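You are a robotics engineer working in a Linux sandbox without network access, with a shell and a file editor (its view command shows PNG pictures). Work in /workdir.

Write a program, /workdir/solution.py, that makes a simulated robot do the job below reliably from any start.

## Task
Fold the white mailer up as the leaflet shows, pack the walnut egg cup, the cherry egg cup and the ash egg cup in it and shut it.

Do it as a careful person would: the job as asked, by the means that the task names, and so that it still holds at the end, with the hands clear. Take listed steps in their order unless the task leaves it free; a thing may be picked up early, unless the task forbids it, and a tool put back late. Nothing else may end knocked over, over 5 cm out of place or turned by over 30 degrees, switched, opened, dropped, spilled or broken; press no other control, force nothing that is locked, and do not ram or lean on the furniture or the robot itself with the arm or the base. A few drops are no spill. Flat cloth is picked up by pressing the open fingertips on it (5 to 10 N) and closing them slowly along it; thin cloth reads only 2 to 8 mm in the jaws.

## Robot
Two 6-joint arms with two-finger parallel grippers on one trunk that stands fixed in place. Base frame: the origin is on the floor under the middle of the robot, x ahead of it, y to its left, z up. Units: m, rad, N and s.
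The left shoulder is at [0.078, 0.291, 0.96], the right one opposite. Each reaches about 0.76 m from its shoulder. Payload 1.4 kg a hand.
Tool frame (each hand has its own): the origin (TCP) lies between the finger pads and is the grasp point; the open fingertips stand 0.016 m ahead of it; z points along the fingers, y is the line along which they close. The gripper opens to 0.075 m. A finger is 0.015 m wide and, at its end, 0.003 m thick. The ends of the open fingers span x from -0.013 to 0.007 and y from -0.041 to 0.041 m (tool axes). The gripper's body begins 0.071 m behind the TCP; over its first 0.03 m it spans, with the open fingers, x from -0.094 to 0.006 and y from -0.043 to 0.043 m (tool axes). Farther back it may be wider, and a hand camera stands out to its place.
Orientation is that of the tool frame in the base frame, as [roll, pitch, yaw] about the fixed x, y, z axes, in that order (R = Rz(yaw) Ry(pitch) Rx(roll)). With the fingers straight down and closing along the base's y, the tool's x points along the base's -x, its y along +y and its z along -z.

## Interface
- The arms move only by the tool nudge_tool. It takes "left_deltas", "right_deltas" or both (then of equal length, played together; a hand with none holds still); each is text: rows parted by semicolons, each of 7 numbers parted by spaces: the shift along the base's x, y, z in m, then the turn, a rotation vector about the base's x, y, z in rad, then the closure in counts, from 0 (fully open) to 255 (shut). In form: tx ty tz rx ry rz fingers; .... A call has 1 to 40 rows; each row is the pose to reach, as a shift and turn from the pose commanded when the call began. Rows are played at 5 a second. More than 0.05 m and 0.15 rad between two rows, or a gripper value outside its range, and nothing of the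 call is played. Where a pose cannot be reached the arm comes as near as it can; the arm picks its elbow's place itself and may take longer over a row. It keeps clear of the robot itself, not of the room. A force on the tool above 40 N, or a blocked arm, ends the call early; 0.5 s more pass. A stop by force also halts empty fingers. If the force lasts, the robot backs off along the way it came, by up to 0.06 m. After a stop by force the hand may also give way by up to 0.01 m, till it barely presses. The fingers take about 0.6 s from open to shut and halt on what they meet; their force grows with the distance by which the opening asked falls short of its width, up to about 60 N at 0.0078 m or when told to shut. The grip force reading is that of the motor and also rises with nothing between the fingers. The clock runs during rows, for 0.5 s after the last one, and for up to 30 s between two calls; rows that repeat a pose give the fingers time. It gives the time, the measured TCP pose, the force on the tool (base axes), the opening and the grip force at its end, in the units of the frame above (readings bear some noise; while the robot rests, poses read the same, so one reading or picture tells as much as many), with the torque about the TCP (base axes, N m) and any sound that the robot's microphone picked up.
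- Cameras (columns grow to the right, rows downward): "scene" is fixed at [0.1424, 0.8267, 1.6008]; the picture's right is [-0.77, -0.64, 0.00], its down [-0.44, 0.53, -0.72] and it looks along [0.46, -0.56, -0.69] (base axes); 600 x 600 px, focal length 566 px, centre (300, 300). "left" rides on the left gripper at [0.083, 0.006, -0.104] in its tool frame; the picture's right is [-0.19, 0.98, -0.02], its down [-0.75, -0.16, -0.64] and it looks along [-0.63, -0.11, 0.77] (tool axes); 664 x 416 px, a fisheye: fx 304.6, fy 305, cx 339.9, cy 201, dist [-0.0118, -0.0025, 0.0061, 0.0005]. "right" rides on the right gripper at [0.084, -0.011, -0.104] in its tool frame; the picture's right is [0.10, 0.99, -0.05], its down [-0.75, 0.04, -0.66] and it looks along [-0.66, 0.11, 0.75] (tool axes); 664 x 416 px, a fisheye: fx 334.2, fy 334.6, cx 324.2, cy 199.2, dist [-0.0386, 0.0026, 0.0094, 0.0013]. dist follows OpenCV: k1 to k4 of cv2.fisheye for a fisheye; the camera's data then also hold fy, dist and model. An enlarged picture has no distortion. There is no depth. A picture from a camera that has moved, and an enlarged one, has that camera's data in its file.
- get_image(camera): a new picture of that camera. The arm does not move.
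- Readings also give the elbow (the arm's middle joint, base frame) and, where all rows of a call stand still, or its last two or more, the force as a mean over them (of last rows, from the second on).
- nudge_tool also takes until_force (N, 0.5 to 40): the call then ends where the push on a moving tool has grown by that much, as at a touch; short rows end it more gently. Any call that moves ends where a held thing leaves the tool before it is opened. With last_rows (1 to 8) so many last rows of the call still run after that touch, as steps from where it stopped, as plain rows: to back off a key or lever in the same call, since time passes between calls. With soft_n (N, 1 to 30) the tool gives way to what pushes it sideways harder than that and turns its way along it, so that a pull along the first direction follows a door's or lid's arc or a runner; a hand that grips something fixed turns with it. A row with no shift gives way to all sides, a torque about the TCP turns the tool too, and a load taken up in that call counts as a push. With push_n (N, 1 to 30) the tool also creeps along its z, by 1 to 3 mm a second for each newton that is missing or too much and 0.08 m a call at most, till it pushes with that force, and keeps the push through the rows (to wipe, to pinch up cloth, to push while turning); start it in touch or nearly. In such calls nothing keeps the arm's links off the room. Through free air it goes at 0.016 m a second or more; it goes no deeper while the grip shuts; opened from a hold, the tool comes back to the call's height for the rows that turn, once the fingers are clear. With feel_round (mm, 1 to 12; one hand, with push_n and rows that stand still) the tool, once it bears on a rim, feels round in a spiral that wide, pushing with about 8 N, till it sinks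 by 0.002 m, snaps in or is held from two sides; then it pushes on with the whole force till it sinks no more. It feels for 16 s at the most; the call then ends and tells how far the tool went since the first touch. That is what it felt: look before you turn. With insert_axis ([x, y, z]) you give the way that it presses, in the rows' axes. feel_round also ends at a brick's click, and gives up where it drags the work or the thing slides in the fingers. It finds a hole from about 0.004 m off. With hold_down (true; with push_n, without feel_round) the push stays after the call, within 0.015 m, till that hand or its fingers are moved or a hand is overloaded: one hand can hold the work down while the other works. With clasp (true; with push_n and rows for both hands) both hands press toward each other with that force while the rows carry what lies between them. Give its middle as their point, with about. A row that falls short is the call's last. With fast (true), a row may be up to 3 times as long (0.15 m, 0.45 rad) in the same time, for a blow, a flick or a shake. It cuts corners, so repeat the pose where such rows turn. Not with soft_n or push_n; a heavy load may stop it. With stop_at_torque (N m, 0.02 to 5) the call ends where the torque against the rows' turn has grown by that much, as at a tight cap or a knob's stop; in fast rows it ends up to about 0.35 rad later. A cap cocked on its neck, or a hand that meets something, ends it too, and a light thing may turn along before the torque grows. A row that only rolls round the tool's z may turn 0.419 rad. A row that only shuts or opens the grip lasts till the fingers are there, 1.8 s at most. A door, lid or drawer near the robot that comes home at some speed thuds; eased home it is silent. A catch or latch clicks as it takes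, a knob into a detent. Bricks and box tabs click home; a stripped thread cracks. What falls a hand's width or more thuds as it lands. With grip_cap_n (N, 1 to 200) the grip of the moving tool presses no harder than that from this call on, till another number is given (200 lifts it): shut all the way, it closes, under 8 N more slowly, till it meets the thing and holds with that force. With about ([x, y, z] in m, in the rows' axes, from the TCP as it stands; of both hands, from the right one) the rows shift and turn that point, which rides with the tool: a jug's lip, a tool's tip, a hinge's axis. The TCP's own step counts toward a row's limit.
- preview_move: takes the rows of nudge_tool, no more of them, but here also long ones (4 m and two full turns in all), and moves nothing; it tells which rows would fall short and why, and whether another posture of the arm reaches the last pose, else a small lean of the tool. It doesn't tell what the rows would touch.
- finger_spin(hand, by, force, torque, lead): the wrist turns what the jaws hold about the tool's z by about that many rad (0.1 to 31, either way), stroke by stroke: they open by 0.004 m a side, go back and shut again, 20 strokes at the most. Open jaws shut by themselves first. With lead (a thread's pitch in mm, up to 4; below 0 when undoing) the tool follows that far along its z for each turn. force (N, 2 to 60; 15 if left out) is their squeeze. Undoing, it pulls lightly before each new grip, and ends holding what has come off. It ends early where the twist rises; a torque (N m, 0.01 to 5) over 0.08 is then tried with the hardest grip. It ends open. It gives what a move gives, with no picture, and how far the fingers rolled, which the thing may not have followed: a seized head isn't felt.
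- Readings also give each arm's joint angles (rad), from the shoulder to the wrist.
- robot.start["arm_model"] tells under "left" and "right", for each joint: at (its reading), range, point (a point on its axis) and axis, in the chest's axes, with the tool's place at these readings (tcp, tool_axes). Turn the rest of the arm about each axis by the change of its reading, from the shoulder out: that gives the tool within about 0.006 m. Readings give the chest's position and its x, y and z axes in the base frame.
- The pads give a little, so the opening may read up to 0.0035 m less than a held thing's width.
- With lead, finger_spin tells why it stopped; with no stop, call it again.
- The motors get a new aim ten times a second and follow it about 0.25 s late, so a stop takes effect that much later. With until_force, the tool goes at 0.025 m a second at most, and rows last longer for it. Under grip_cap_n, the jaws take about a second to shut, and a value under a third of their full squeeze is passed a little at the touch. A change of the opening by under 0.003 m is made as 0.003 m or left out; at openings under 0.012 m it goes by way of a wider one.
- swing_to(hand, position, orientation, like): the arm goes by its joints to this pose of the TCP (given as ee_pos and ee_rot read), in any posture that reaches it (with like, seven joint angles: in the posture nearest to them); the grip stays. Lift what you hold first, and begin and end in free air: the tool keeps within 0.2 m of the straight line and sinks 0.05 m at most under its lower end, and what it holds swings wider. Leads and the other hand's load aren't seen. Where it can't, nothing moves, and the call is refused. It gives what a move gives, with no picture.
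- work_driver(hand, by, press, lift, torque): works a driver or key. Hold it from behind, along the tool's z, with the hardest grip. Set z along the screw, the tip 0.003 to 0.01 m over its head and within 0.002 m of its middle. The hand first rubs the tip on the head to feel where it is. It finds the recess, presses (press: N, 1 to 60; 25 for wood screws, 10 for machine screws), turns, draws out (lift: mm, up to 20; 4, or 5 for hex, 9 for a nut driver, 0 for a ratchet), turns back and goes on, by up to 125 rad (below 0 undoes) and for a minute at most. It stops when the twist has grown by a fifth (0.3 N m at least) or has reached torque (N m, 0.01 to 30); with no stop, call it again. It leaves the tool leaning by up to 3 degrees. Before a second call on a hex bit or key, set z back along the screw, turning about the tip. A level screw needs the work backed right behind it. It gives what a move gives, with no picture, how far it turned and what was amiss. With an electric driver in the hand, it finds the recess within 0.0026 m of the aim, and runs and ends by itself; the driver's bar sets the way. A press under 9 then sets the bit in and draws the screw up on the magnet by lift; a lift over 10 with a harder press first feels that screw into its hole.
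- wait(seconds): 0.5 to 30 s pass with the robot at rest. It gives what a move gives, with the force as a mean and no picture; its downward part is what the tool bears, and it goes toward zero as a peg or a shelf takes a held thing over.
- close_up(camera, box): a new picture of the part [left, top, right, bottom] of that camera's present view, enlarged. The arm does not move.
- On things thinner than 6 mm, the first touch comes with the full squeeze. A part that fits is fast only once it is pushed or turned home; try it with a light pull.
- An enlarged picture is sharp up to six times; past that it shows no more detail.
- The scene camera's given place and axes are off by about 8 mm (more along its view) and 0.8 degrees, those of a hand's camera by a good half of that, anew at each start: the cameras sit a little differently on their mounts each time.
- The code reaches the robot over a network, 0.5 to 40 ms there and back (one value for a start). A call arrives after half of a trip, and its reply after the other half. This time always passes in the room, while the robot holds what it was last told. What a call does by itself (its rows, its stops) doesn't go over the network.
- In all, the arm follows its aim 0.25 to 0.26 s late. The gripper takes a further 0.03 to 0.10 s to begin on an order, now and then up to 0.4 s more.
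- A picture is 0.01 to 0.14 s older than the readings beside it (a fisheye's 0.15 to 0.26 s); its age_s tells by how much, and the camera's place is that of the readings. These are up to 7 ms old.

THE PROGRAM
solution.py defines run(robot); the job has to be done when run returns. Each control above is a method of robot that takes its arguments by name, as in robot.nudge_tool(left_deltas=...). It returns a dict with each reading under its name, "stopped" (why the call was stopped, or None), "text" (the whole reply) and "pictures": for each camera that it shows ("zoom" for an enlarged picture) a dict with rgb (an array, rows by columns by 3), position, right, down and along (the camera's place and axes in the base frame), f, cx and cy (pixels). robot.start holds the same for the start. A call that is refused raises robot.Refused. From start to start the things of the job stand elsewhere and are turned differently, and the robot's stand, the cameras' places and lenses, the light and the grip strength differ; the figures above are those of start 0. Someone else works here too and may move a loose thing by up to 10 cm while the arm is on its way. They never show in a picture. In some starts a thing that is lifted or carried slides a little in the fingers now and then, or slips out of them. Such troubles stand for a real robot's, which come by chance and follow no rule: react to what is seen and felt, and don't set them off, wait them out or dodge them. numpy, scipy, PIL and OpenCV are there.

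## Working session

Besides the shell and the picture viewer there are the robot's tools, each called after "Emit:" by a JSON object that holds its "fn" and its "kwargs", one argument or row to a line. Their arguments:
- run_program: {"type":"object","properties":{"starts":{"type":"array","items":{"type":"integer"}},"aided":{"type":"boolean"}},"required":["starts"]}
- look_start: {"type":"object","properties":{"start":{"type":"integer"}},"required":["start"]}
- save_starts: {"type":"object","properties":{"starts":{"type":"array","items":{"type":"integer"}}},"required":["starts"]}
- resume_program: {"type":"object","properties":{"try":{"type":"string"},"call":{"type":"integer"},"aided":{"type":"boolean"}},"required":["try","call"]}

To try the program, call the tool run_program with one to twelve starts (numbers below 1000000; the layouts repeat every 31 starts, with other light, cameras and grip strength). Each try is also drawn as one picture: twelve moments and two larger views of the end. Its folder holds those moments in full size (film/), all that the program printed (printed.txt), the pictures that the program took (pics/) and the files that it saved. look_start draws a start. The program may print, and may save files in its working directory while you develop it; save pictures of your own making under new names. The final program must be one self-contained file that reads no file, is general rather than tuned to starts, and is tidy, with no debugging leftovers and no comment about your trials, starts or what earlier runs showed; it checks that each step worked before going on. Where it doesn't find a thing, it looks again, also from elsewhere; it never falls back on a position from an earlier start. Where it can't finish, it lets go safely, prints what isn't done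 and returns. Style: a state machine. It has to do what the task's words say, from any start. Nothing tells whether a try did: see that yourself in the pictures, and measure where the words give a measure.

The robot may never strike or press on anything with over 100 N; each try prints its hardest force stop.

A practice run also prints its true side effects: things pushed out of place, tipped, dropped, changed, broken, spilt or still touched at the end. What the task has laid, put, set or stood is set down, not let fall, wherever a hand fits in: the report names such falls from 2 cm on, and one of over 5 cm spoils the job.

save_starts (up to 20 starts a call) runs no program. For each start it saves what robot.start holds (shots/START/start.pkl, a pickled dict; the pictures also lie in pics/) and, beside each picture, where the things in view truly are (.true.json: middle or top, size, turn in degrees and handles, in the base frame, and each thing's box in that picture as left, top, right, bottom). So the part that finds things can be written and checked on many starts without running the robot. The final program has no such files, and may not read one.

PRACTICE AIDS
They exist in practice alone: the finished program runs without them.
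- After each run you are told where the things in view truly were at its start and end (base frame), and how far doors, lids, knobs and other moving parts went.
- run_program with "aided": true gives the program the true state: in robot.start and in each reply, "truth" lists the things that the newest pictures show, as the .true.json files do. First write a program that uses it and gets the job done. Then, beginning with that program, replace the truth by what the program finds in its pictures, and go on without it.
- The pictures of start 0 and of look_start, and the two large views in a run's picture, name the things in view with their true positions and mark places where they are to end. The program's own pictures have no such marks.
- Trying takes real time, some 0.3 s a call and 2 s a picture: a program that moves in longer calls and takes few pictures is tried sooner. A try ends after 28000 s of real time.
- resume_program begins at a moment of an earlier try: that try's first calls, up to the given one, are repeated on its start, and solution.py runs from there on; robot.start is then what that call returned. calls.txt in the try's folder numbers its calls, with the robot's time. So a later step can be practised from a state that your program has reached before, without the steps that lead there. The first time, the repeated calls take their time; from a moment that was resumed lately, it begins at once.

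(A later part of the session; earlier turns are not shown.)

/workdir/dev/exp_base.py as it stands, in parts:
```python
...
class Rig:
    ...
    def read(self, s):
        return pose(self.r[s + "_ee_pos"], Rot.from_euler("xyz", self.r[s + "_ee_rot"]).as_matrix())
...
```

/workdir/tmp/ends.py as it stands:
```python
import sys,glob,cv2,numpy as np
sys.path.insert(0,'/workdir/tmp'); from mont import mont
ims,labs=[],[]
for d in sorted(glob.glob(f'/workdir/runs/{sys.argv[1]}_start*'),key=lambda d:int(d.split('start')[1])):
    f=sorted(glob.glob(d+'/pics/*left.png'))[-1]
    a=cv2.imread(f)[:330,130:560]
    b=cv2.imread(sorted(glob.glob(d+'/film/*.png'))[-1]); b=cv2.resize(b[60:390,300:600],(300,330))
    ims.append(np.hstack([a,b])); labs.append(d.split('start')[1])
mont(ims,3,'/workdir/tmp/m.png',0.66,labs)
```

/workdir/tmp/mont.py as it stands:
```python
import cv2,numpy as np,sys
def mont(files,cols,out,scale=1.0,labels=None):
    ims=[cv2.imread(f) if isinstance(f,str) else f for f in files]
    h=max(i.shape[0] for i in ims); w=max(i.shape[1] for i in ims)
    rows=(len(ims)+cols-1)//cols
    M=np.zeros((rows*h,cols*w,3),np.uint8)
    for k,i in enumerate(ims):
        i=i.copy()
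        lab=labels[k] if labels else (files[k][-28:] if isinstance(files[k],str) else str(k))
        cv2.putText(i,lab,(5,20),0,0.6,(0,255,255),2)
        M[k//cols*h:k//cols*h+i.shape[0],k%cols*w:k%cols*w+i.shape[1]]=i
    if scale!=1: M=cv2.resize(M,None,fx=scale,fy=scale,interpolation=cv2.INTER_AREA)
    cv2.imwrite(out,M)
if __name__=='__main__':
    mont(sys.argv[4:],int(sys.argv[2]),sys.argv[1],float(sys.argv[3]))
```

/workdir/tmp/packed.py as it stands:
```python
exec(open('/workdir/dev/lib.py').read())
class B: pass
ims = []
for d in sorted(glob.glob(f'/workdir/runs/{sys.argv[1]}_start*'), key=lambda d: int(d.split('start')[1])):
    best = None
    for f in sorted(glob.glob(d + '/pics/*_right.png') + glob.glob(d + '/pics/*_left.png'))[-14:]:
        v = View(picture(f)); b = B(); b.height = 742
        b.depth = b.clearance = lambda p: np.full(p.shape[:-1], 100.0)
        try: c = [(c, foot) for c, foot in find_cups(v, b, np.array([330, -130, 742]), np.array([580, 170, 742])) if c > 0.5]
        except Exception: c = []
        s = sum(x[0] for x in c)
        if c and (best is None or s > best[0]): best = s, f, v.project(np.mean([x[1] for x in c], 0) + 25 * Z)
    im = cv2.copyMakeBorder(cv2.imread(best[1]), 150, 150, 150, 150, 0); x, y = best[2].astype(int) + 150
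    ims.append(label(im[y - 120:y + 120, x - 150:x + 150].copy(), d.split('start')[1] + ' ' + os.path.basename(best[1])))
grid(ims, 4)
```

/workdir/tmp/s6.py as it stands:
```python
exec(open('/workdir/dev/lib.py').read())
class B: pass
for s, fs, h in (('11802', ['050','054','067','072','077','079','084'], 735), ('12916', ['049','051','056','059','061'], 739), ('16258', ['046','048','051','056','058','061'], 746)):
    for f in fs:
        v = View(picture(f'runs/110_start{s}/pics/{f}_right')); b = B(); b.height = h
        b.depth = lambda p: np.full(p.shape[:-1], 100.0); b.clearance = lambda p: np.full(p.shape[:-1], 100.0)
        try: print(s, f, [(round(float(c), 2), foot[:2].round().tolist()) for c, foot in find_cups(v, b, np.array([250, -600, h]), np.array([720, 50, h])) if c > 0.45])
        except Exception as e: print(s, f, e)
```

Emit:
{"fn": "run_program", "kwargs": {
  "starts": [62031,127474,192918,258361,323804,389247,454689,520131,585576,651021,716468,781911]
}}

```text
start 62031: the program ran to its end; ended at 1478 s after 509 calls; force stops 1, the hardest at 40 N; side effects: none; picture: runs/111_start62031/film.png
truly, at the start (base frame, m): white mailer middle [0.493, 0.183, 0.739], turned -94.0 degrees; walnut egg cup middle [0.516, -0.233, 0.76], turned 70.0 degrees; white mailer inside top [0.497, 0.183, 0.74], turned -94.0 degrees; cherry egg cup middle [0.426, -0.111, 0.76], turned -13.0 degrees; ash egg cup middle [0.579, -0.117, 0.76], turned -13.0 degrees; white mailer front wall middle [0.408, 0.19, 0.739], turned to 0.0 degrees (shut 90.0, open 0.0); white mailer right front ear middle [0.4, 0.076, 0.739], turned to -0.0 degrees (shut 90.0, open 0.0); white mailer left front ear middle [0.417, 0.303, 0.739], turned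 to -0.0 degrees (shut 90.0, open 0.0); white mailer right outer wall middle [0.484, 0.066, 0.739], turned to 0.0 degrees (shut 90.0, open 0.0); white mailer left outer wall middle [0.501, 0.301, 0.739], turned to 0.0 degrees (shut 90.0, open 0.0); white mailer right wall top middle [0.482, 0.037, 0.739], turned to 0.0 degrees (shut 90.0, open 0.0); white mailer left wall top middle [0.504, 0.33, 0.739], turned to 0.0 degrees (shut 90.0, open 0.0); white mailer right inner wall middle [0.48, 0.008, 0.739], turned to 0.0 degrees (shut 90.0, open 0.0); white mailer back wall middle [0.578, 0.177, 0.739], turned to -0.0 degrees (shut 90.0, open 0.0); white mailer left inner wall middle [0.506, 0.359, 0.739], turned to 0.0 degrees (shut 90.0, open 0.0); white mailer right back ear middle [0.568, 0.063, 0.739], turned to 0.0 degrees (shut 90.0, open 0.0)
truly, at the end (base frame, m): white mailer middle [0.488, 0.014, 0.739], turned -61.0 degrees; white mailer inside top [0.491, 0.016, 0.74], turned -61.0 degrees
truly, parts that move: white mailer front wall turns from 90 (shut) to 0 (open) degrees: 0 at the start, 0 to 149.6 on the way, 89.1 at the end; white mailer right front ear turns from 90 (shut) to 0 (open) degrees: -0 at the start, -27.7 to 149 on the way, 89.5 at the end; white mailer left front ear turns from 90 (shut) to 0 (open) degrees: -0 at the start, -27.7 to 152.8 on the way, 89.5 at the end; white mailer right outer wall turns from 90 (shut) to 0 (open) degrees: 0 at the start, 0 to 90.5 on the way, 89.5 at the end; white mailer left outer wall turns from 90 (shut) to 0 (open) degrees: 0 at the start, 0 to 90.5 on the way, 89.5 at the end; white mailer right wall top turns from 90 (shut) to 0 (open) degrees: 0 at the start, -0.1 to 102.8 on the way,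 88.4 at the end; white mailer left wall top turns from 90 (shut) to 0 (open) degrees: 0 at the start, -0.1 to 103.5 on the way, 86.8 at the end; white mailer right inner wall turns from 90 (shut) to 0 (open) degrees: 0 at the start, 0 to 104.4 on the way, 90.9 at the end
clear_cups: an egg cup isn't where it should be
fold_front: the right hand was stopped
fold_wings: the right arm can't reach
The mailer is folded, packed and shut.

start 127474: the program ran to its end; ended at 1543 s after 530 calls; force stops 0; side effects: none; picture: runs/111_start127474/film.png
truly, at the start (base frame, m): white mailer middle [0.482, 0.305, 0.734], turned -92.0 degrees; walnut egg cup middle [0.523, -0.072, 0.754], turned 33.0 degrees; white mailer inside top [0.486, 0.305, 0.735], turned -92.0 degrees; cherry egg cup middle [0.566, 0.049, 0.754], turned -73.0 degrees; ash egg cup middle [0.473, 0.02, 0.754], turned -178.0 degrees; white mailer right front ear middle [0.394, 0.194, 0.734], turned to -0.0 degrees (shut 90.0, open 0.0); white mailer front wall middle [0.397, 0.308, 0.734], turned to 0.0 degrees (shut 90.0, open 0.0); white mailer right outer wall middle [0.478, 0.187, 0.734], turned to -0.0 degrees (shut 90.0, open 0.0); white mailer right wall top middle [0.477, 0.158, 0.734], turned to 0.0 degrees (shut 90.0, open 0.0); white mailer right inner wall middle [0.476, 0.129, 0.734], turned to 0.0 degrees (shut 90.0, open 0.0); white mailer left front ear middle [0.401, 0.422, 0.734], turned to -0.0 degrees (shut 90.0, open 0.0); white mailer right back ear middle [0.562, 0.188, 0.734], turned to 0.0 degrees (shut 90.0, open 0.0); white mailer left outer wall middle [0.485, 0.423, 0.734], turned to -0.0 degrees (shut 90.0, open 0.0); white mailer back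 wall middle [0.567, 0.302, 0.734], turned to -0.0 degrees (shut 90.0, open 0.0); white mailer left wall top middle [0.486, 0.452, 0.734], turned to 0.0 degrees (shut 90.0, open 0.0); white mailer left inner wall middle [0.487, 0.481, 0.734], turned to 0.0 degrees (shut 90.0, open 0.0)
truly, at the end (base frame, m): 
truly, parts that move: white mailer right front ear turns from 90 (shut) to 0 (open) degrees: -0 at the start, -32.9 to 149.3 on the way, 89.5 at the end; white mailer front wall turns from 90 (shut) to 0 (open) degrees: 0 at the start, 0 to 151 on the way, 89.1 at the end; white mailer right outer wall turns from 90 (shut) to 0 (open) degrees: -0 at the start, -0 to 90.5 on the way, 89.5 at the end; white mailer right wall top turns from 90 (shut) to 0 (open) degrees: 0 at the start, -0.1 to 100.3 on the way, 87.3 at the end; white mailer right inner wall turns from 90 (shut) to 0 (open) degrees: 0 at the start, 0 to 107 on the way, 91.9 at the end; white mailer left front ear turns from 90 (shut) to 0 (open) degrees: -0 at the start, -32.9 to 155.7 on the way, 89.5 at the end; white mailer right back ear turns from 90 (shut) to 0 (open) degrees: 0 at the start, -6 to 157.3 on the way, 89.5 at the end; white mailer left outer wall turns from 90 (shut) to 0 (open) degrees: -0 at the start, -0 to 90.5 on the way, 89.5 at the end
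The mailer is folded, packed and shut.

start 192918: the program ran to its end; ended at 1599 s after 513 calls; force stops 0; side effects: none; picture: runs/111_start192918/film.png
truly, at the start (base frame, m): white mailer middle [0.377, 0.233, 0.75], turned -61.0 degrees; walnut egg cup middle [0.339, -0.002, 0.77], turned 143.0 degrees; white mailer inside top [0.381, 0.235, 0.751], turned -61.0 degrees; cherry egg cup middle [0.433, -0.08, 0.77], turned 57.0 degrees; ash egg cup middle [0.352, -0.087, 0.77], turned 108.0 degrees; white mailer front wall middle [0.303, 0.192, 0.75], turned to 0.0 degrees (shut 90.0, open 0.0); white mailer left front ear middle [0.248, 0.292, 0.75], turned to -0.0 degrees (shut 90.0, open 0.0); white mailer left outer wall middle [0.32, 0.336, 0.75], turned to -0.0 degrees (shut 90.0, open 0.0); white mailer left wall top middle [0.306, 0.362, 0.75], turned to 0.0 degrees (shut 90.0, open 0.0); white mailer left inner wall middle [0.292, 0.387, 0.75], turned to 0.0 degrees (shut 90.0, open 0.0); white mailer back wall middle [0.452, 0.274, 0.75], turned to -0.0 degrees (shut 90.0, open 0.0); white mailer left back ear middle [0.395, 0.373, 0.75], turned to 0.0 degrees (shut 90.0, open 0.0); white mailer right front ear middle [0.359, 0.092, 0.75], turned to -0.0 degrees (shut 90.0, open 0.0); white mailer right outer wall middle [0.434, 0.13, 0.75], turned to -0.0 degrees (shut 90.0, open 0.0); white mailer right wall top middle [0.449, 0.104, 0.75], turned to 0.0 degrees (shut 90.0, open 0.0); white mailer right back ear middle [0.506, 0.174, 0.75], turned to 0.0 degrees (shut 90.0, open 0.0)
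truly, at the end (base frame, m): 
truly, parts that move: white mailer front wall turns from 90 (shut) to 0 (open) degrees: 0 at the start, 0 to 146.8 on the way, 89.1 at the end; white mailer left front ear turns from 90 (shut) to 0 (open) degrees: -0 at the start, -21.9 to 156.8 on the way, 89.5 at the end; white mailer left outer wall turns from 90 (shut) to 0 (open) degrees: -0 at the start, -0 to 90.5 on the way, 89.5 at the end; white mailer left wall top turns from 90 (shut) to 0 (open) degrees: 0 at the start, -0.1 to 102.9 on the way, 88.8 at the end; white mailer left inner wall turns from 90 (shut) to 0 (open) degrees: 0 at the start, 0 to 108.6 on the way, 90.5 at the end; white mailer back wall turns from 90 (shut) to 0 (open) degrees: -0 at the start, -0.1 to 91.8 on the way, 91.3 at the end; white mailer left back ear turns from 90 (shut) to 0 (open) degrees: 0 at the start, -6.4 to 154.6 on the way, 89.5 at the end; white mailer right front ear turns from 90 (shut) to 0 (open) degrees: -0 at the start, -21.9 to 149.8 on the way, 89.5 at the end
The mailer is folded, packed and shut.

start 258361: the program ran to its end; ended at 1410 s after 466 calls; force stops 0; side effects: none; picture: runs/111_start258361/film.png
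truly, at the start (base frame, m): white mailer middle [0.395, 0.164, 0.749], turned -96.0 degrees; walnut egg cup middle [0.434, -0.081, 0.77], turned -41.0 degrees; white mailer inside top [0.399, 0.163, 0.75], turned -96.0 degrees; cherry egg cup middle [0.482, -0.319, 0.77], turned 6.0 degrees; ash egg cup middle [0.45, -0.255, 0.77], turned 99.0 degrees; white mailer front wall middle [0.31, 0.172, 0.749], turned to 0.0 degrees (shut 90.0, open 0.0); white mailer right front ear middle [0.299, 0.059, 0.749], turned to -0.0 degrees (shut 90.0, open 0.0); white mailer right outer wall middle [0.382, 0.046, 0.749], turned to 0.0 degrees (shut 90.0, open 0.0); white mailer right wall top middle [0.379, 0.017, 0.749], turned to 0.0 degrees (shut 90.0, open 0.0); white mailer right inner wall middle [0.376, -0.012, 0.749], turned to 0.0 degrees (shut 90.0, open 0.0); white mailer left front ear middle [0.323, 0.286, 0.749], turned to -0.0 degrees (shut 90.0, open 0.0); white mailer back wall middle [0.48, 0.155, 0.749], turned to -0.0 degrees (shut 90.0, open 0.0); white mailer right back ear middle [0.466, 0.041, 0.749], turned to 0.0 degrees (shut 90.0, open 0.0); white mailer left outer wall middle [0.407, 0.281, 0.749], turned to 0.0 degrees (shut 90.0, open 0.0); white mailer left wall top middle [0.41, 0.31, 0.749], turned to 0.0 degrees (shut 90.0, open 0.0); white mailer left back ear middle [0.49, 0.268, 0.749], turned to 0.0 degrees (shut 90.0, open 0.0)
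truly, at the end (base frame, m): mailer leaflet middle [0.626, 0.558, 0.88], turned -85.0 degrees
truly, parts that move: white mailer front wall turns from 90 (shut) to 0 (open) degrees: 0 at the start, 0 to 149.6 on the way, 89.1 at the end; white mailer right front ear turns from 90 (shut) to 0 (open) degrees: -0 at the start, -27.7 to 153.8 on the way, 89.5 at the end; white mailer right outer wall turns from 90 (shut) to 0 (open) degrees: 0 at the start, 0 to 90.5 on the way, 89.5 at the end; white mailer right wall top turns from 90 (shut) to 0 (open) degrees: 0 at the start, -0.1 to 103.1 on the way, 88.5 at the end; white mailer right inner wall turns from 90 (shut) to 0 (open) degrees: 0 at the start, 0 to 105.6 on the way, 90.7 at the end; white mailer left front ear turns from 90 (shut) to 0 (open) degrees: -0 at the start, -27.7 to 154.6 on the way, 89.5 at the end; white mailer back wall turns from 90 (shut) to 0 (open) degrees: -0 at the start, -0.2 to 91.7 on the way, 91.4 at the end; white mailer right back ear turns from 90 (shut) to 0 (open) degrees: 0 at the start, -5.3 to 159.6 on the way, 89.5 at the end
The mailer is folded, packed and shut.

start 323804: the program ran to its end; ended at 1681 s after 582 calls; force stops 0; side effects: none; picture: runs/111_start323804/film.png
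truly, at the start (base frame, m): white mailer middle [0.45, 0.171, 0.734], turned -96.0 degrees; walnut egg cup middle [0.563, -0.093, 0.754], turned -137.0 degrees; white mailer inside top [0.454, 0.171, 0.735], turned -96.0 degrees; cherry egg cup middle [0.412, -0.247, 0.754], turned -173.0 degrees; ash egg cup middle [0.432, -0.107, 0.754], turned 146.0 degrees; white mailer front wall middle [0.366, 0.18, 0.734], turned to 0.0 degrees (shut 90.0, open 0.0); white mailer right front ear middle [0.355, 0.067, 0.734], turned to -0.0 degrees (shut 90.0, open 0.0); white mailer left front ear middle [0.379, 0.294, 0.734], turned to -0.0 degrees (shut 90.0, open 0.0); white mailer right outer wall middle [0.438, 0.054, 0.734], turned to 0.0 degrees (shut 90.0, open 0.0); white mailer left outer wall middle [0.463, 0.289, 0.734], turned to 0.0 degrees (shut 90.0, open 0.0); white mailer right wall top middle [0.435, 0.025, 0.734], turned to 0.0 degrees (shut 90.0, open 0.0); white mailer left wall top middle [0.466, 0.318, 0.734], turned to 0.0 degrees (shut 90.0, open 0.0); white mailer back wall middle [0.535, 0.162, 0.734], turned to -0.0 degrees (shut 90.0, open 0.0); white mailer right inner wall middle [0.431, -0.004, 0.734], turned to 0.0 degrees (shut 90.0, open 0.0); white mailer left inner wall middle [0.469, 0.346, 0.734], turned to 0.0 degrees (shut 90.0, open 0.0); white mailer right back ear middle [0.522, 0.049, 0.734], turned to 0.0 degrees (shut 90.0, open 0.0)
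truly, at the end (base frame, m): white mailer middle [0.449, 0.009, 0.734], turned -61.0 degrees
truly, parts that move: white mailer front wall turns from 90 (shut) to 0 (open) degrees: 0 at the start, 0 to 148 on the way, 89.1 at the end; white mailer right front ear turns from 90 (shut) to 0 (open) degrees: -0 at the start, -25.5 to 156.4 on the way, 89.5 at the end; white mailer left front ear turns from 90 (shut) to 0 (open) degrees: -0 at the start, -25.5 to 151 on the way, 89.5 at the end; white mailer right outer wall turns from 90 (shut) to 0 (open) degrees: 0 at the start, 0 to 90.5 on the way, 89.5 at the end; white mailer left outer wall turns from 90 (shut) to 0 (open) degrees: 0 at the start, 0 to 90.5 on the way, 89.5 at the end; white mailer right wall top turns from 90 (shut) to 0 (open) degrees: 0 at the start, -0.1 to 100.6 on the way, 89.1 at the end; white mailer left wall top turns from 90 (shut) to 0 (open) degrees: 0 at the start, 0 to 103.5 on the way, 88.4 at the end; white mailer back wall turns from 90 (shut) to 0 (open) degrees: -0 at the start, -0.3 to 91.8 on the way, 91.4 at the end
fold_back: no hand can hold the mailer
fold_back: no hand can hold the mailer
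fold_back: no hand can hold the mailer
The mailer is folded, packed and shut.

start 389247: the program ran to its end; ended at 1439 s after 463 calls; force stops 0; side effects: none; picture: runs/111_start389247/film.png
truly, at the start (base frame, m): white mailer middle [0.347, 0.213, 0.749], turned -86.0 degrees; walnut egg cup middle [0.376, -0.153, 0.77], turned 31.0 degrees; white mailer inside top [0.351, 0.213, 0.75], turned -86.0 degrees; cherry egg cup middle [0.428, -0.049, 0.77], turned 110.0 degrees; ash egg cup middle [0.502, -0.023, 0.77], turned -157.0 degrees; white mailer front wall middle [0.262, 0.207, 0.749], turned to 0.0 degrees (shut 90.0, open 0.0); white mailer left outer wall middle [0.339, 0.33, 0.749], turned to 0.0 degrees (shut 90.0, open 0.0); white mailer back wall middle [0.432, 0.218, 0.749], turned to -0.0 degrees (shut 90.0, open 0.0); white mailer left front ear middle [0.255, 0.321, 0.749], turned to -0.0 degrees (shut 90.0, open 0.0); white mailer left wall top middle [0.337, 0.36, 0.749], turned to 0.0 degrees (shut 90.0, open 0.0); white mailer right outer wall middle [0.355, 0.095, 0.749], turned to 0.0 degrees (shut 90.0, open 0.0); white mailer right front ear middle [0.271, 0.093, 0.749], turned to -0.0 degrees (shut 90.0, open 0.0); white mailer left back ear middle [0.423, 0.332, 0.749], turned to 0.0 degrees (shut 90.0, open 0.0); white mailer left inner wall middle [0.335, 0.388, 0.749], turned to 0.0 degrees (shut 90.0, open 0.0); white mailer right wall top middle [0.357, 0.066, 0.749], turned to 0.0 degrees (shut 90.0, open 0.0); white mailer right back ear middle [0.438, 0.104, 0.749], turned to 0.0 degrees (shut 90.0, open 0.0)
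truly, at the end (base frame, m): white mailer middle [0.408, 0.006, 0.749], turned -60.0 degrees; walnut egg cup middle [0.381, 0.039, 0.772], turned -28.0 degrees; white mailer inside top [0.412, 0.008, 0.75], turned -60.0 degrees; mailer leaflet middle [0.593, 0.636, 0.881], turned -73.0 degrees
truly, parts that move: white mailer front wall turns from 90 (shut) to 0 (open) degrees: 0 at the start, 0 to 161.2 on the way, 89.1 at the end; white mailer left outer wall turns from 90 (shut) to 0 (open) degrees: 0 at the start, -0.1 to 90.5 on the way, 89.5 at the end; white mailer back wall turns from 90 (shut) to 0 (open) degrees: -0 at the start, -0.5 to 91.8 on the way, 91.4 at the end; white mailer left front ear turns from 90 (shut) to 0 (open) degrees: -0 at the start, -72.1 to 150.1 on the way, 89.5 at the end; white mailer left wall top turns from 90 (shut) to 0 (open) degrees: 0 at the start, 0 to 102.8 on the way, 88.9 at the end; white mailer right outer wall turns from 90 (shut) to 0 (open) degrees: 0 at the start, -0.1 to 90.5 on the way, 89.5 at the end; white mailer right front ear turns from 90 (shut) to 0 (open) degrees: -0 at the start, -72.1 to 152.8 on the way, 89.5 at the end; white mailer left back ear turns from 90 (shut) to 0 (open) degrees: 0 at the start, -9.7 to 157 on the way, 89.5 at the end
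pack: an egg cup isn't where it should be
The mailer is folded, packed and shut.

start 454689: the program ran to its end; ended at 1662 s after 504 calls; force stops 0; side effects: none; picture: runs/111_start454689/film.png
truly, at the start (base frame, m): white mailer middle [0.441, 0.21, 0.731], turned -93.0 degrees; walnut egg cup middle [0.607, 0.022, 0.75], turned 84.0 degrees; white mailer inside top [0.445, 0.21, 0.732], turned -93.0 degrees; cherry egg cup middle [0.579, -0.083, 0.75], turned 55.0 degrees; ash egg cup middle [0.526, -0.112, 0.75], turned 124.0 degrees; white mailer front wall middle [0.356, 0.215, 0.731], turned to 0.0 degrees (shut 90.0, open 0.0); white mailer left front ear middle [0.363, 0.329, 0.731], turned to -0.0 degrees (shut 90.0, open 0.0); white mailer right front ear middle [0.351, 0.101, 0.731], turned to -0.0 degrees (shut 90.0, open 0.0); white mailer left outer wall middle [0.447, 0.328, 0.731], turned to 0.0 degrees (shut 90.0, open 0.0); white mailer left wall top middle [0.449, 0.357, 0.731], turned to 0.0 degrees (shut 90.0, open 0.0); white mailer right outer wall middle [0.434, 0.092, 0.731], turned to 0.0 degrees (shut 90.0, open 0.0); white mailer left inner wall middle [0.45, 0.386, 0.731], turned to 0.0 degrees (shut 90.0, open 0.0); white mailer right wall top middle [0.433, 0.063, 0.731], turned to 0.0 degrees (shut 90.0, open 0.0); white mailer back wall middle [0.526, 0.205, 0.731], turned to -0.0 degrees (shut 90.0, open 0.0); white mailer left back ear middle [0.531, 0.319, 0.731], turned to 0.0 degrees (shut 90.0, open 0.0); white mailer right inner wall middle [0.431, 0.034, 0.731], turned to 0.0 degrees (shut 90.0, open 0.0)
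truly, at the end (base frame, m): white mailer middle [0.478, -0.008, 0.731], turned -62.0 degrees; walnut egg cup middle [0.452, 0.03, 0.752], turned 153.0 degrees; white mailer inside top [0.482, -0.006, 0.732], turned -62.0 degrees
truly, parts that move: white mailer front wall turns from 90 (shut) to 0 (open) degrees: 0 at the start, 0 to 150.3 on the way, 89.1 at the end; white mailer left front ear turns from 90 (shut) to 0 (open) degrees: -0 at the start, -28.8 to 155.8 on the way, 89.5 at the end; white mailer right front ear turns from 90 (shut) to 0 (open) degrees: -0 at the start, -28.8 to 151 on the way, 89.5 at the end; white mailer left outer wall turns from 90 (shut) to 0 (open) degrees: 0 at the start, 0 to 90.5 on the way, 89.5 at the end; white mailer left wall top turns from 90 (shut) to 0 (open) degrees: 0 at the start, 0 to 103.1 on the way, 88.2 at the end; white mailer right outer wall turns from 90 (shut) to 0 (open) degrees: 0 at the start, 0 to 90.5 on the way, 89.5 at the end; white mailer left inner wall turns from 90 (shut) to 0 (open) degrees: 0 at the start, 0 to 107.2 on the way, 91 at the end; white mailer right wall top turns from 90 (shut) to 0 (open) degrees: 0 at the start, 0 to 103.1 on the way, 89.1 at the end
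clear_cups: no egg cup is in the jaws
fold_walls: the mailer doesn't look as it should
fold_wings: the left arm can't reach
The mailer is folded, packed and shut.

start 520131: the program ran to its end; ended at 1514 s after 483 calls; force stops 0; side effects: none; picture: runs/111_start520131/film.png
truly, at the start (base frame, m): white mailer middle [0.41, 0.018, 0.746], turned -72.0 degrees; walnut egg cup middle [0.436, -0.306, 0.768], turned -77.0 degrees; white mailer inside top [0.414, 0.019, 0.747], turned -72.0 degrees; cherry egg cup middle [0.31, -0.228, 0.768], turned -109.0 degrees; ash egg cup middle [0.39, -0.217, 0.768], turned -77.0 degrees; white mailer left front ear middle [0.295, 0.101, 0.746], turned to -0.0 degrees (shut 90.0, open 0.0); white mailer front wall middle [0.329, -0.008, 0.746], turned to 0.0 degrees (shut 90.0, open 0.0); white mailer left outer wall middle [0.374, 0.13, 0.746], turned to 0.0 degrees (shut 90.0, open 0.0); white mailer left wall top middle [0.365, 0.158, 0.746], turned to 0.0 degrees (shut 90.0, open 0.0); white mailer left inner wall middle [0.356, 0.186, 0.746], turned to 0.0 degrees (shut 90.0, open 0.0); white mailer left back ear middle [0.455, 0.152, 0.746], turned to 0.0 degrees (shut 90.0, open 0.0); white mailer right front ear middle [0.365, -0.116, 0.746], turned to -0.0 degrees (shut 90.0, open 0.0); white mailer back wall middle [0.491, 0.044, 0.746], turned to -0.0 degrees (shut 90.0, open 0.0); white mailer right outer wall middle [0.446, -0.094, 0.746], turned to 0.0 degrees (shut 90.0, open 0.0); white mailer right inner wall middle [0.464, -0.15, 0.746], turned to 0.0 degrees (shut 90.0, open 0.0); white mailer right wall top middle [0.455, -0.122, 0.746], turned to 0.0 degrees (shut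 90.0, open 0.0)
truly, at the end (base frame, m): 
truly, parts that move: white mailer left front ear turns from 90 (shut) to 0 (open) degrees: -0 at the start, -73.1 to 149.2 on the way, 89.5 at the end; white mailer front wall turns from 90 (shut) to 0 (open) degrees: 0 at the start, 0 to 161.4 on the way, 89.1 at the end; white mailer left outer wall turns from 90 (shut) to 0 (open) degrees: 0 at the start, 0 to 90.5 on the way, 89.5 at the end; white mailer left wall top turns from 90 (shut) to 0 (open) degrees: 0 at the start, 0 to 103.2 on the way, 86.3 at the end; white mailer left inner wall turns from 90 (shut) to 0 (open) degrees: 0 at the start, 0 to 99.3 on the way, 92.9 at the end; white mailer left back ear turns from 90 (shut) to 0 (open) degrees: 0 at the start, -9.9 to 152.9 on the way, 89.5 at the end; white mailer right front ear turns from 90 (shut) to 0 (open) degrees: -0 at the start, -73.1 to 152.7 on the way, 89.5 at the end; white mailer back wall turns from 90 (shut) to 0 (open) degrees: -0 at the start, -0.5 to 91.8 on the way, 91.3 at the end
The mailer is folded, packed and shut.

start 585576: the program ran to its end; ended at 1623 s after 533 calls; force stops 0; side effects: none; picture: runs/111_start585576/film.png
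truly, at the start (base frame, m): white mailer middle [0.484, 0.271, 0.74], turned -86.0 degrees; walnut egg cup middle [0.536, -0.248, 0.759], turned -163.0 degrees; white mailer inside top [0.488, 0.271, 0.741], turned -86.0 degrees; cherry egg cup middle [0.683, -0.029, 0.759], turned 13.0 degrees; ash egg cup middle [0.556, -0.069, 0.759], turned -41.0 degrees; white mailer right front ear middle [0.409, 0.151, 0.74], turned to -0.0 degrees (shut 90.0, open 0.0); white mailer front wall middle [0.399, 0.264, 0.74], turned to 0.0 degrees (shut 90.0, open 0.0); white mailer right outer wall middle [0.493, 0.153, 0.74], turned to 0.0 degrees (shut 90.0, open 0.0); white mailer right wall top middle [0.495, 0.124, 0.74], turned to 0.0 degrees (shut 90.0, open 0.0); white mailer right inner wall middle [0.498, 0.095, 0.74], turned to 0.0 degrees (shut 90.0, open 0.0); white mailer left front ear middle [0.392, 0.378, 0.74], turned to -0.0 degrees (shut 90.0, open 0.0); white mailer right back ear middle [0.577, 0.163, 0.74], turned to 0.0 degrees (shut 90.0, open 0.0); white mailer back wall middle [0.569, 0.277, 0.74], turned to -0.0 degrees (shut 90.0, open 0.0); white mailer left outer wall middle [0.475, 0.388, 0.74], turned to 0.0 degrees (shut 90.0, open 0.0); white mailer left wall top middle [0.473, 0.418, 0.74], turned to 0.0 degrees (shut 90.0, open 0.0); white mailer left inner wall middle [0.471, 0.446, 0.74], turned to 0.0 degrees (shut 90.0, open 0.0)
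truly, at the end (base frame, m): white mailer middle [0.49, -0.003, 0.74], turned -59.0 degrees; white mailer inside top [0.493, -0.001, 0.741], turned -59.0 degrees; cherry egg cup middle [0.508, 0.013, 0.761], turned -12.0 degrees; ash egg cup middle [0.508, -0.043, 0.761], turned 55.0 degrees
truly, parts that move: white mailer right front ear turns from 90 (shut) to 0 (open) degrees: -0 at the start, -27.7 to 150.7 on the way, 89.5 at the end; white mailer front wall turns from 90 (shut) to 0 (open) degrees: 0 at the start, 0 to 150 on the way, 89.1 at the end; white mailer right outer wall turns from 90 (shut) to 0 (open) degrees: 0 at the start, 0 to 90.5 on the way, 89.5 at the end; white mailer right wall top turns from 90 (shut) to 0 (open) degrees: 0 at the start, -0.1 to 100.5 on the way, 88.2 at the end; white mailer right inner wall turns from 90 (shut) to 0 (open) degrees: 0 at the start, 0 to 105.8 on the way, 91 at the end; white mailer left front ear turns from 90 (shut) to 0 (open) degrees: -0 at the start, -27.7 to 154.4 on the way, 89.5 at the end; white mailer right back ear turns from 90 (shut) to 0 (open) degrees: 0 at the start, -6.4 to 158 on the way, 89.5 at the end; white mailer back wall turns from 90 (shut) to 0 (open) degrees: -0 at the start, -0.1 to 91.8 on the way, 91.3 at the end
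The mailer is folded, packed and shut.

start 651021: the program ran to its end; ended at 1438 s after 476 calls; force stops 0; side effects: none; picture: runs/111_start651021/film.png
truly, at the start (base frame, m): white mailer middle [0.444, 0.407, 0.734], turned -114.0 degrees; walnut egg cup middle [0.463, 0.125, 0.753], turned 85.0 degrees; white mailer inside top [0.447, 0.406, 0.735], turned -114.0 degrees; cherry egg cup middle [0.506, -0.091, 0.753], turned 133.0 degrees; ash egg cup middle [0.433, 0.035, 0.753], turned 175.0 degrees; white mailer front wall middle [0.366, 0.441, 0.734], turned to 0.0 degrees (shut 90.0, open 0.0); white mailer right front ear middle [0.321, 0.336, 0.734], turned to -0.0 degrees (shut 90.0, open 0.0); white mailer right outer wall middle [0.397, 0.299, 0.734], turned to -0.0 degrees (shut 90.0, open 0.0); white mailer right wall top middle [0.385, 0.272, 0.734], turned to 0.0 degrees (shut 90.0, open 0.0); white mailer right inner wall middle [0.373, 0.246, 0.734], turned to 0.0 degrees (shut 90.0, open 0.0); white mailer left front ear middle [0.412, 0.545, 0.734], turned to -0.0 degrees (shut 90.0, open 0.0); white mailer back wall middle [0.522, 0.373, 0.734], turned to -0.0 degrees (shut 90.0, open 0.0); white mailer right back ear middle [0.475, 0.269, 0.734], turned to 0.0 degrees (shut 90.0, open 0.0); white mailer left outer wall middle [0.491, 0.515, 0.734], turned to -0.0 degrees (shut 90.0, open 0.0); white mailer left wall top middle [0.503, 0.542, 0.734], turned to 0.0 degrees (shut 90.0, open 0.0); white mailer left back ear middle [0.566, 0.478, 0.734], turned to 0.0 degrees (shut 90.0, open 0.0)
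truly, at the end (base frame, m): white mailer middle [0.462, -0.002, 0.734], turned -60.0 degrees
truly, parts that move: white mailer front wall turns from 90 (shut) to 0 (open) degrees: 0 at the start, 0 to 147.8 on the way, 89.1 at the end; white mailer right front ear turns from 90 (shut) to 0 (open) degrees: -0 at the start, -24.8 to 154.4 on the way, 89.5 at the end; white mailer right outer wall turns from 90 (shut) to 0 (open) degrees: -0 at the start, -0 to 90.5 on the way, 89.5 at the end; white mailer right wall top turns from 90 (shut) to 0 (open) degrees: 0 at the start, 0 to 103.1 on the way, 87.9 at the end; white mailer right inner wall turns from 90 (shut) to 0 (open) degrees: 0 at the start, 0 to 97.2 on the way, 91.4 at the end; white mailer left front ear turns from 90 (shut) to 0 (open) degrees: -0 at the start, -24.8 to 154.3 on the way, 89.5 at the end; white mailer back wall turns from 90 (shut) to 0 (open) degrees: -0 at the start, -0.1 to 91.8 on the way, 91.3 at the end; white mailer right back ear turns from 90 (shut) to 0 (open) degrees: 0 at the start, -5.5 to 160 on the way, 89.5 at the end
The mailer is folded, packed and shut.

start 716468: the program ran to its end; ended at 1420 s after 475 calls; force stops 0; side effects: none; picture: runs/111_start716468/film.png
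truly, at the start (base frame, m): white mailer middle [0.437, 0.147, 0.74], turned 3.0 degrees; walnut egg cup middle [0.351, -0.105, 0.76], turned -93.0 degrees; white mailer inside top [0.436, 0.151, 0.741], turned 3.0 degrees; cherry egg cup middle [0.441, -0.22, 0.76], turned 149.0 degrees; ash egg cup middle [0.455, -0.069, 0.76], turned -43.0 degrees; white mailer left outer wall middle [0.319, 0.14, 0.74], turned to -0.0 degrees (shut 90.0, open 0.0); white mailer left wall top middle [0.289, 0.138, 0.74], turned to -0.0 degrees (shut 90.0, open 0.0); white mailer left front ear middle [0.328, 0.056, 0.74], turned to -0.0 degrees (shut 90.0, open 0.0); white mailer left inner wall middle [0.261, 0.136, 0.74], turned to -0.0 degrees (shut 90.0, open 0.0); white mailer left back ear middle [0.318, 0.224, 0.74], turned to 0.0 degrees (shut 90.0, open 0.0); white mailer front wall middle [0.442, 0.062, 0.74], turned to 0.0 degrees (shut 90.0, open 0.0); white mailer back wall middle [0.431, 0.232, 0.74], turned to -0.0 degrees (shut 90.0, open 0.0); white mailer left lid wing middle [0.324, 0.313, 0.74], turned to 0.0 degrees (shut 90.0, open 0.0); white mailer lid middle [0.426, 0.317, 0.74], turned to -0.0 degrees (shut 90.0, open 0.0); white mailer right front ear middle [0.555, 0.07, 0.74], turned to -0.0 degrees (shut 90.0, open 0.0); white mailer right outer wall middle [0.554, 0.154, 0.74], turned to -0.0 degrees (shut 90.0, open 0.0)
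truly, at the end (base frame, m): white mailer middle [0.407, 0.009, 0.74], turned -61.0 degrees; mailer leaflet middle [0.615, 0.521, 0.871], turned -78.0 degrees
truly, parts that move: white mailer left outer wall turns from 90 (shut) to 0 (open) degrees: -0 at the start, -0.1 to 90.5 on the way, 89.5 at the end; white mailer left wall top turns from 90 (shut) to 0 (open) degrees: -0 at the start, -0 to 102.9 on the way, 88.5 at the end; white mailer left front ear turns from 90 (shut) to 0 (open) degrees: -0 at the start, -52.6 to 155.8 on the way, 89.5 at the end; white mailer left inner wall turns from 90 (shut) to 0 (open) degrees: -0 at the start, -0 to 101.8 on the way, 90.7 at the end; white mailer left back ear turns from 90 (shut) to 0 (open) degrees: 0 at the start, -6.4 to 152.6 on the way, 89.5 at the end; white mailer front wall turns from 90 (shut) to 0 (open) degrees: 0 at the start, 0 to 156 on the way, 89.1 at the end; white mailer back wall turns from 90 (shut) to 0 (open) degrees: -0 at the start, -0.4 to 91.8 on the way, 91.4 at the end; white mailer left lid wing turns from 90 (shut) to 0 (open) degrees: 0 at the start, -2 to 159.2 on the way, 94.7 at the end
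The mailer is folded, packed and shut.

start 781911: the program ran to its end; ended at 1457 s after 488 calls; force stops 0; side effects: none; picture: runs/111_start781911/film.png
truly, at the start (base frame, m): white mailer middle [0.468, 0.241, 0.74], turned -109.0 degrees; walnut egg cup middle [0.619, -0.002, 0.76], turned -116.0 degrees; white mailer inside top [0.471, 0.24, 0.741], turned -109.0 degrees; cherry egg cup middle [0.501, -0.025, 0.76], turned -107.0 degrees; ash egg cup middle [0.613, -0.099, 0.76], turned -78.0 degrees; white mailer right front ear middle [0.351, 0.161, 0.74], turned to -0.0 degrees (shut 90.0, open 0.0); white mailer front wall middle [0.387, 0.269, 0.74], turned to 0.0 degrees (shut 90.0, open 0.0); white mailer right outer wall middle [0.429, 0.13, 0.74], turned to 0.0 degrees (shut 90.0, open 0.0); white mailer right wall top middle [0.419, 0.102, 0.74], turned to 0.0 degrees (shut 90.0, open 0.0); white mailer right inner wall middle [0.41, 0.075, 0.74], turned to 0.0 degrees (shut 90.0, open 0.0); white mailer right back ear middle [0.509, 0.106, 0.74], turned to 0.0 degrees (shut 90.0, open 0.0); white mailer left front ear middle [0.426, 0.377, 0.74], turned to -0.0 degrees (shut 90.0, open 0.0); white mailer back wall middle [0.549, 0.213, 0.74], turned to -0.0 degrees (shut 90.0, open 0.0); white mailer left outer wall middle [0.506, 0.353, 0.74], turned to 0.0 degrees (shut 90.0, open 0.0); white mailer left wall top middle [0.516, 0.381, 0.74], turned to 0.0 degrees (shut 90.0, open 0.0); white mailer right lid wing middle [0.597, 0.088, 0.74], turned to 0.0 degrees (shut 90.0, open 0.0)
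truly, at the end (base frame, m): 
truly, parts that move: white mailer right front ear turns from 90 (shut) to 0 (open) degrees: -0 at the start, -27.7 to 152 on the way, 89.5 at the end; white mailer front wall turns from 90 (shut) to 0 (open) degrees: 0 at the start, 0 to 149.6 on the way, 89.1 at the end; white mailer right outer wall turns from 90 (shut) to 0 (open) degrees: 0 at the start, 0 to 90.5 on the way, 89.5 at the end; white mailer right wall top turns from 90 (shut) to 0 (open) degrees: 0 at the start, 0 to 98 on the way, 87.2 at the end; white mailer right inner wall turns from 90 (shut) to 0 (open) degrees: 0 at the start, 0 to 102.7 on the way, 92 at the end; white mailer right back ear turns from 90 (shut) to 0 (open) degrees: 0 at the start, -0.3 to 156.8 on the way, 89.5 at the end; white mailer left front ear turns from 90 (shut) to 0 (open) degrees: -0 at the start, -27.7 to 150.9 on the way, 89.5 at the end; white mailer back wall turns from 90 (shut) to 0 (open) degrees: -0 at the start, -0.4 to 91.8 on the way, 91.4 at the end
The mailer is folded, packed and shut.
```

```bash
cd /workdir; python3 tmp/ends.py 111; cp tmp/m.png tmp/m2.png; OMP_NUM_THREADS=1 python3 tmp/packed.py 111; grep -n -i "stop" runs/111_start62031/calls.txt | cut -c1-200 | head -5; sed -n 36,62p runs/111_start454689/calls.txt | cut -c1-110; ls runs/111_start454689/pics | grep png | sed -n 14,32p | tr '\n' ' '; echo; ls runs/111_start389247/pics | grep png | tail -28 | tr '\n' ' '; echo;  ls runs/111_start62031/pics | grep png | sed -n 14,42p | tr '\n' ' '
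```

```text
36 141.0 s nudge_tool
37 143.5 s nudge_tool
38 145.5 s nudge_tool
39 146.6 s nudge_tool
40 150.0 s nudge_tool
41 150.7 s nudge_tool
42 151.5 s nudge_tool
43 153.4 s nudge_tool
44 157.4 s nudge_tool
45 157.4 s get_image
46 162.6 s nudge_tool
47 163.5 s nudge_tool
48 164.3 s nudge_tool
49 164.3 s get_image
50 165.2 s nudge_tool
51 166.0 s nudge_tool
52 168.5 s nudge_tool
53 170.9 s nudge_tool
54 173.6 s nudge_tool
55 173.6 s close_up
56 181.3 s nudge_tool
57 189.3 s nudge_tool
58 189.4 s get_image
59 197.5 s nudge_tool
60 197.6 s get_image
61 206.4 s nudge_tool
62 208.2 s nudge_tool
039_right.png 043_scene.png 046_right.png 048_right.png 060_right.png 065_right.png 072_zoom.png 076_right.png 078_right.png 082_right.png 095_right.png 098_right.png 110_right.png 113_left.png 117_right.png 123_right.png 126_left.png 131_right.png 139_right.png 
391_right.png 394_left.png 399_right.png 406_right.png 408_right.png 411_right.png 418_right.png 424_right.png 429_right.png 431_right.png 432_zoom.png 435_right.png 437_right.png 439_right.png 441_right.png 450_right.png 454_right.png 456_right.png 464_right.png 468_right.png 472_right.png 482_right.png 486_right.png 488_right.png 490_right.png 494_right.png 500_left.png 517_left.png 
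040_right.png 044_scene.png 047_right.png 049_right.png 052_right.png 053_zoom.png 057_right.png 059_right.png 063_right.png 075_right.png 079_right.png 091_right.png 094_right.png 105_right.png 110_left.png 113_right.png 121_right.png 124_left.png 129_right.png 133_zoom.png 142_right.png 146_left.png 149_right.png 155_right.png 160_left.png 165_right.png 173_right.png 180_right.png 185_right.png 
```

View /workdir/tmp/m2.png

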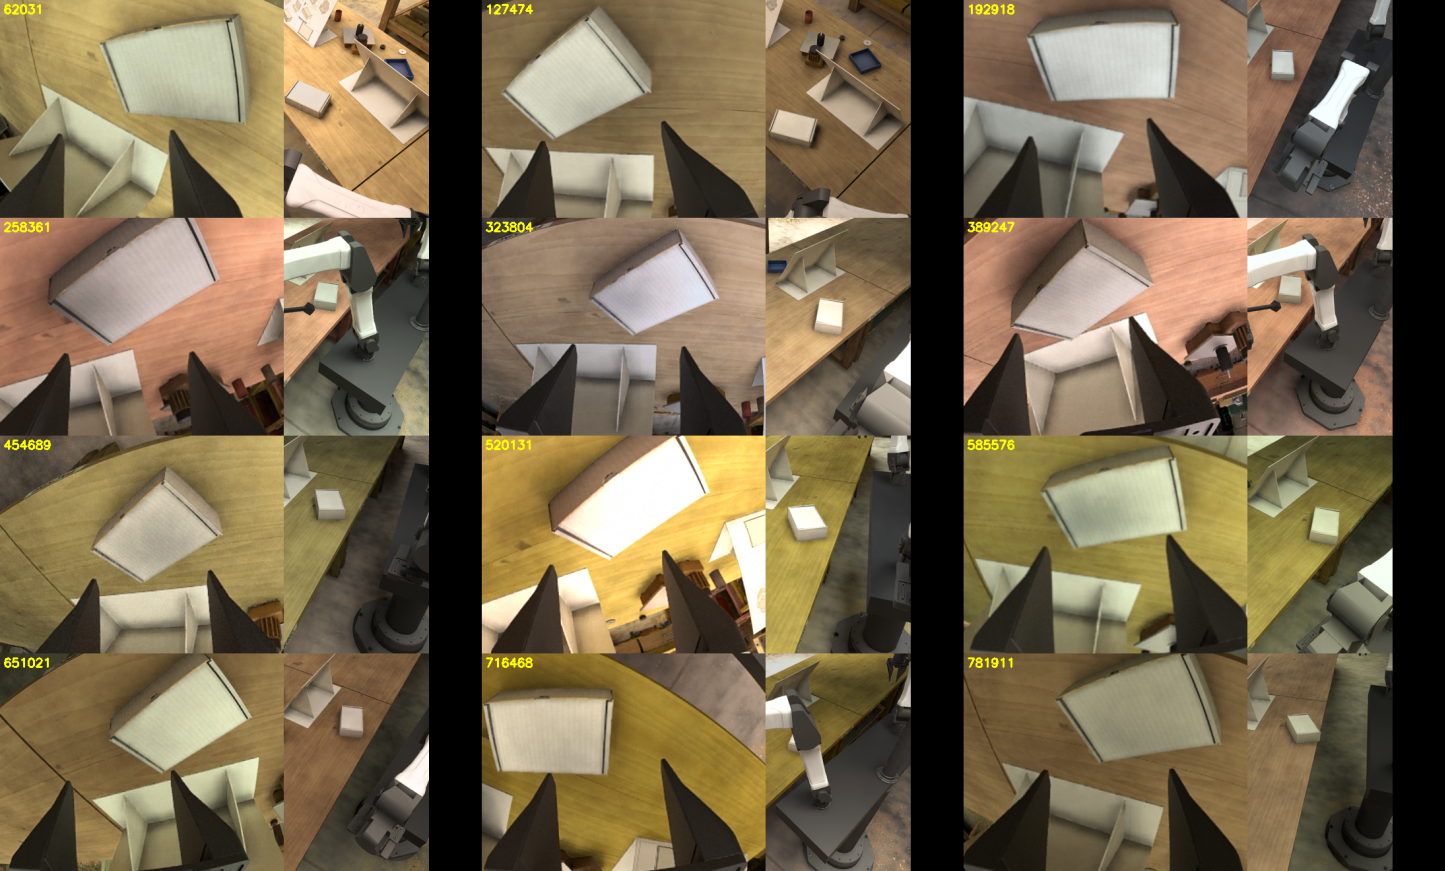

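View /workdir/tmp/m.png

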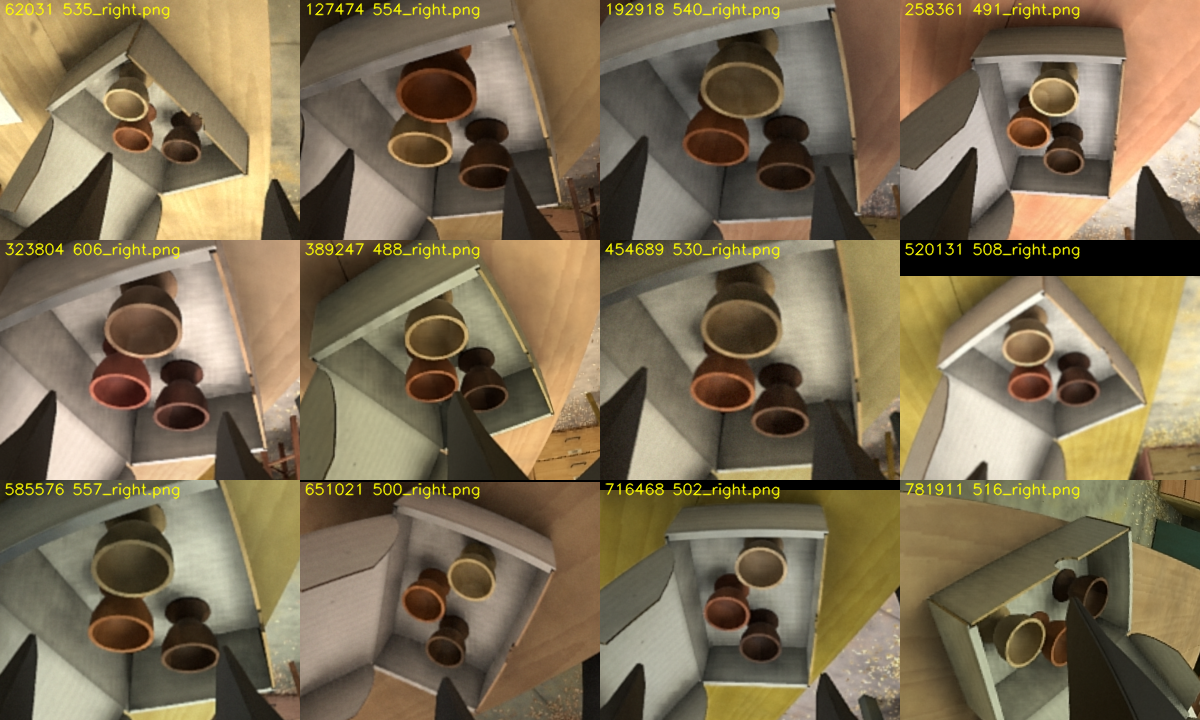

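```bash
cd /workdir; python3 - <<'E'
s=open('tmp/s6.py').read()
i=s.index("(('11802'"); j=s.index(":\n    for f in fs")
s=s[:i]+"(('62031',['047','049','052','059'],739),('389247',['424','429','431','437','439'],749),('454689',['046','065','076','078','082'],731))"+s[j:]
open('tmp/s7.py','w').write(s.replace('110_','111_').replace('720, 50','720, 120'))
E
OMP_NUM_THREADS=1 python3 tmp/s7.py; python3 tmp/mont.py tmp/m2.png 3 0.62 runs/111_start454689/pics/{065,078,082}_right.png runs/111_start389247/pics/{429,431,439}_right.png runs/111_start62031/pics/{129_right,142_right,146_left}.png; cmp solution.py tmp/final_v2.py && echo unchanged
```

```text
62031 047 [(0.81, [446.0, -101.0]), (0.75, [606.0, -110.0]), (0.5, [535.0, -226.0])]
62031 049 [(0.81, [442.0, -88.0]), (0.68, [532.0, -216.0]), (0.61, [501.0, -188.0])]
62031 052 [(0.78, [445.0, -109.0]), (0.67, [531.0, -229.0])]
62031 059 [(0.81, [539.0, -221.0]), (0.78, [451.0, -99.0])]
389247 424 []
389247 429 []
389247 431 [(0.82, [460.0, -400.0]), (0.8, [398.0, -489.0])]
389247 437 [(0.83, [460.0, -396.0]), (0.75, [542.0, -401.0])]
389247 439 [(0.84, [406.0, -488.0]), (0.81, [469.0, -401.0])]
454689 046 [(0.79, [525.0, -104.0]), (0.79, [602.0, 36.0]), (0.79, [578.0, -72.0])]
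454689 065 [(0.78, [566.0, -85.0]), (0.78, [589.0, 16.0])]
454689 076 [(0.78, [602.0, 20.0])]
454689 078 [(0.78, [525.0, -14.0]), (0.74, [608.0, 19.0])]
454689 082 [(0.77, [510.0, -12.0]), (0.75, [589.0, 19.0])]
unchanged
```

View /workdir/tmp/m2.png

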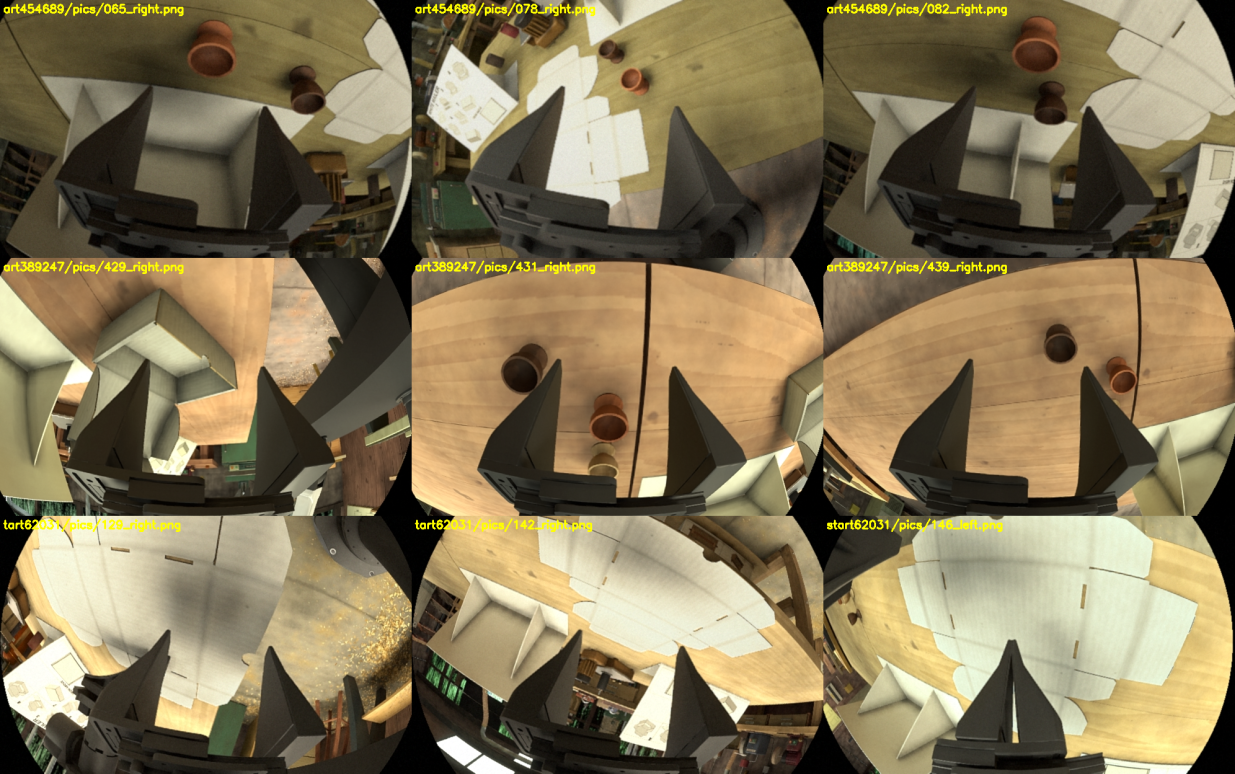

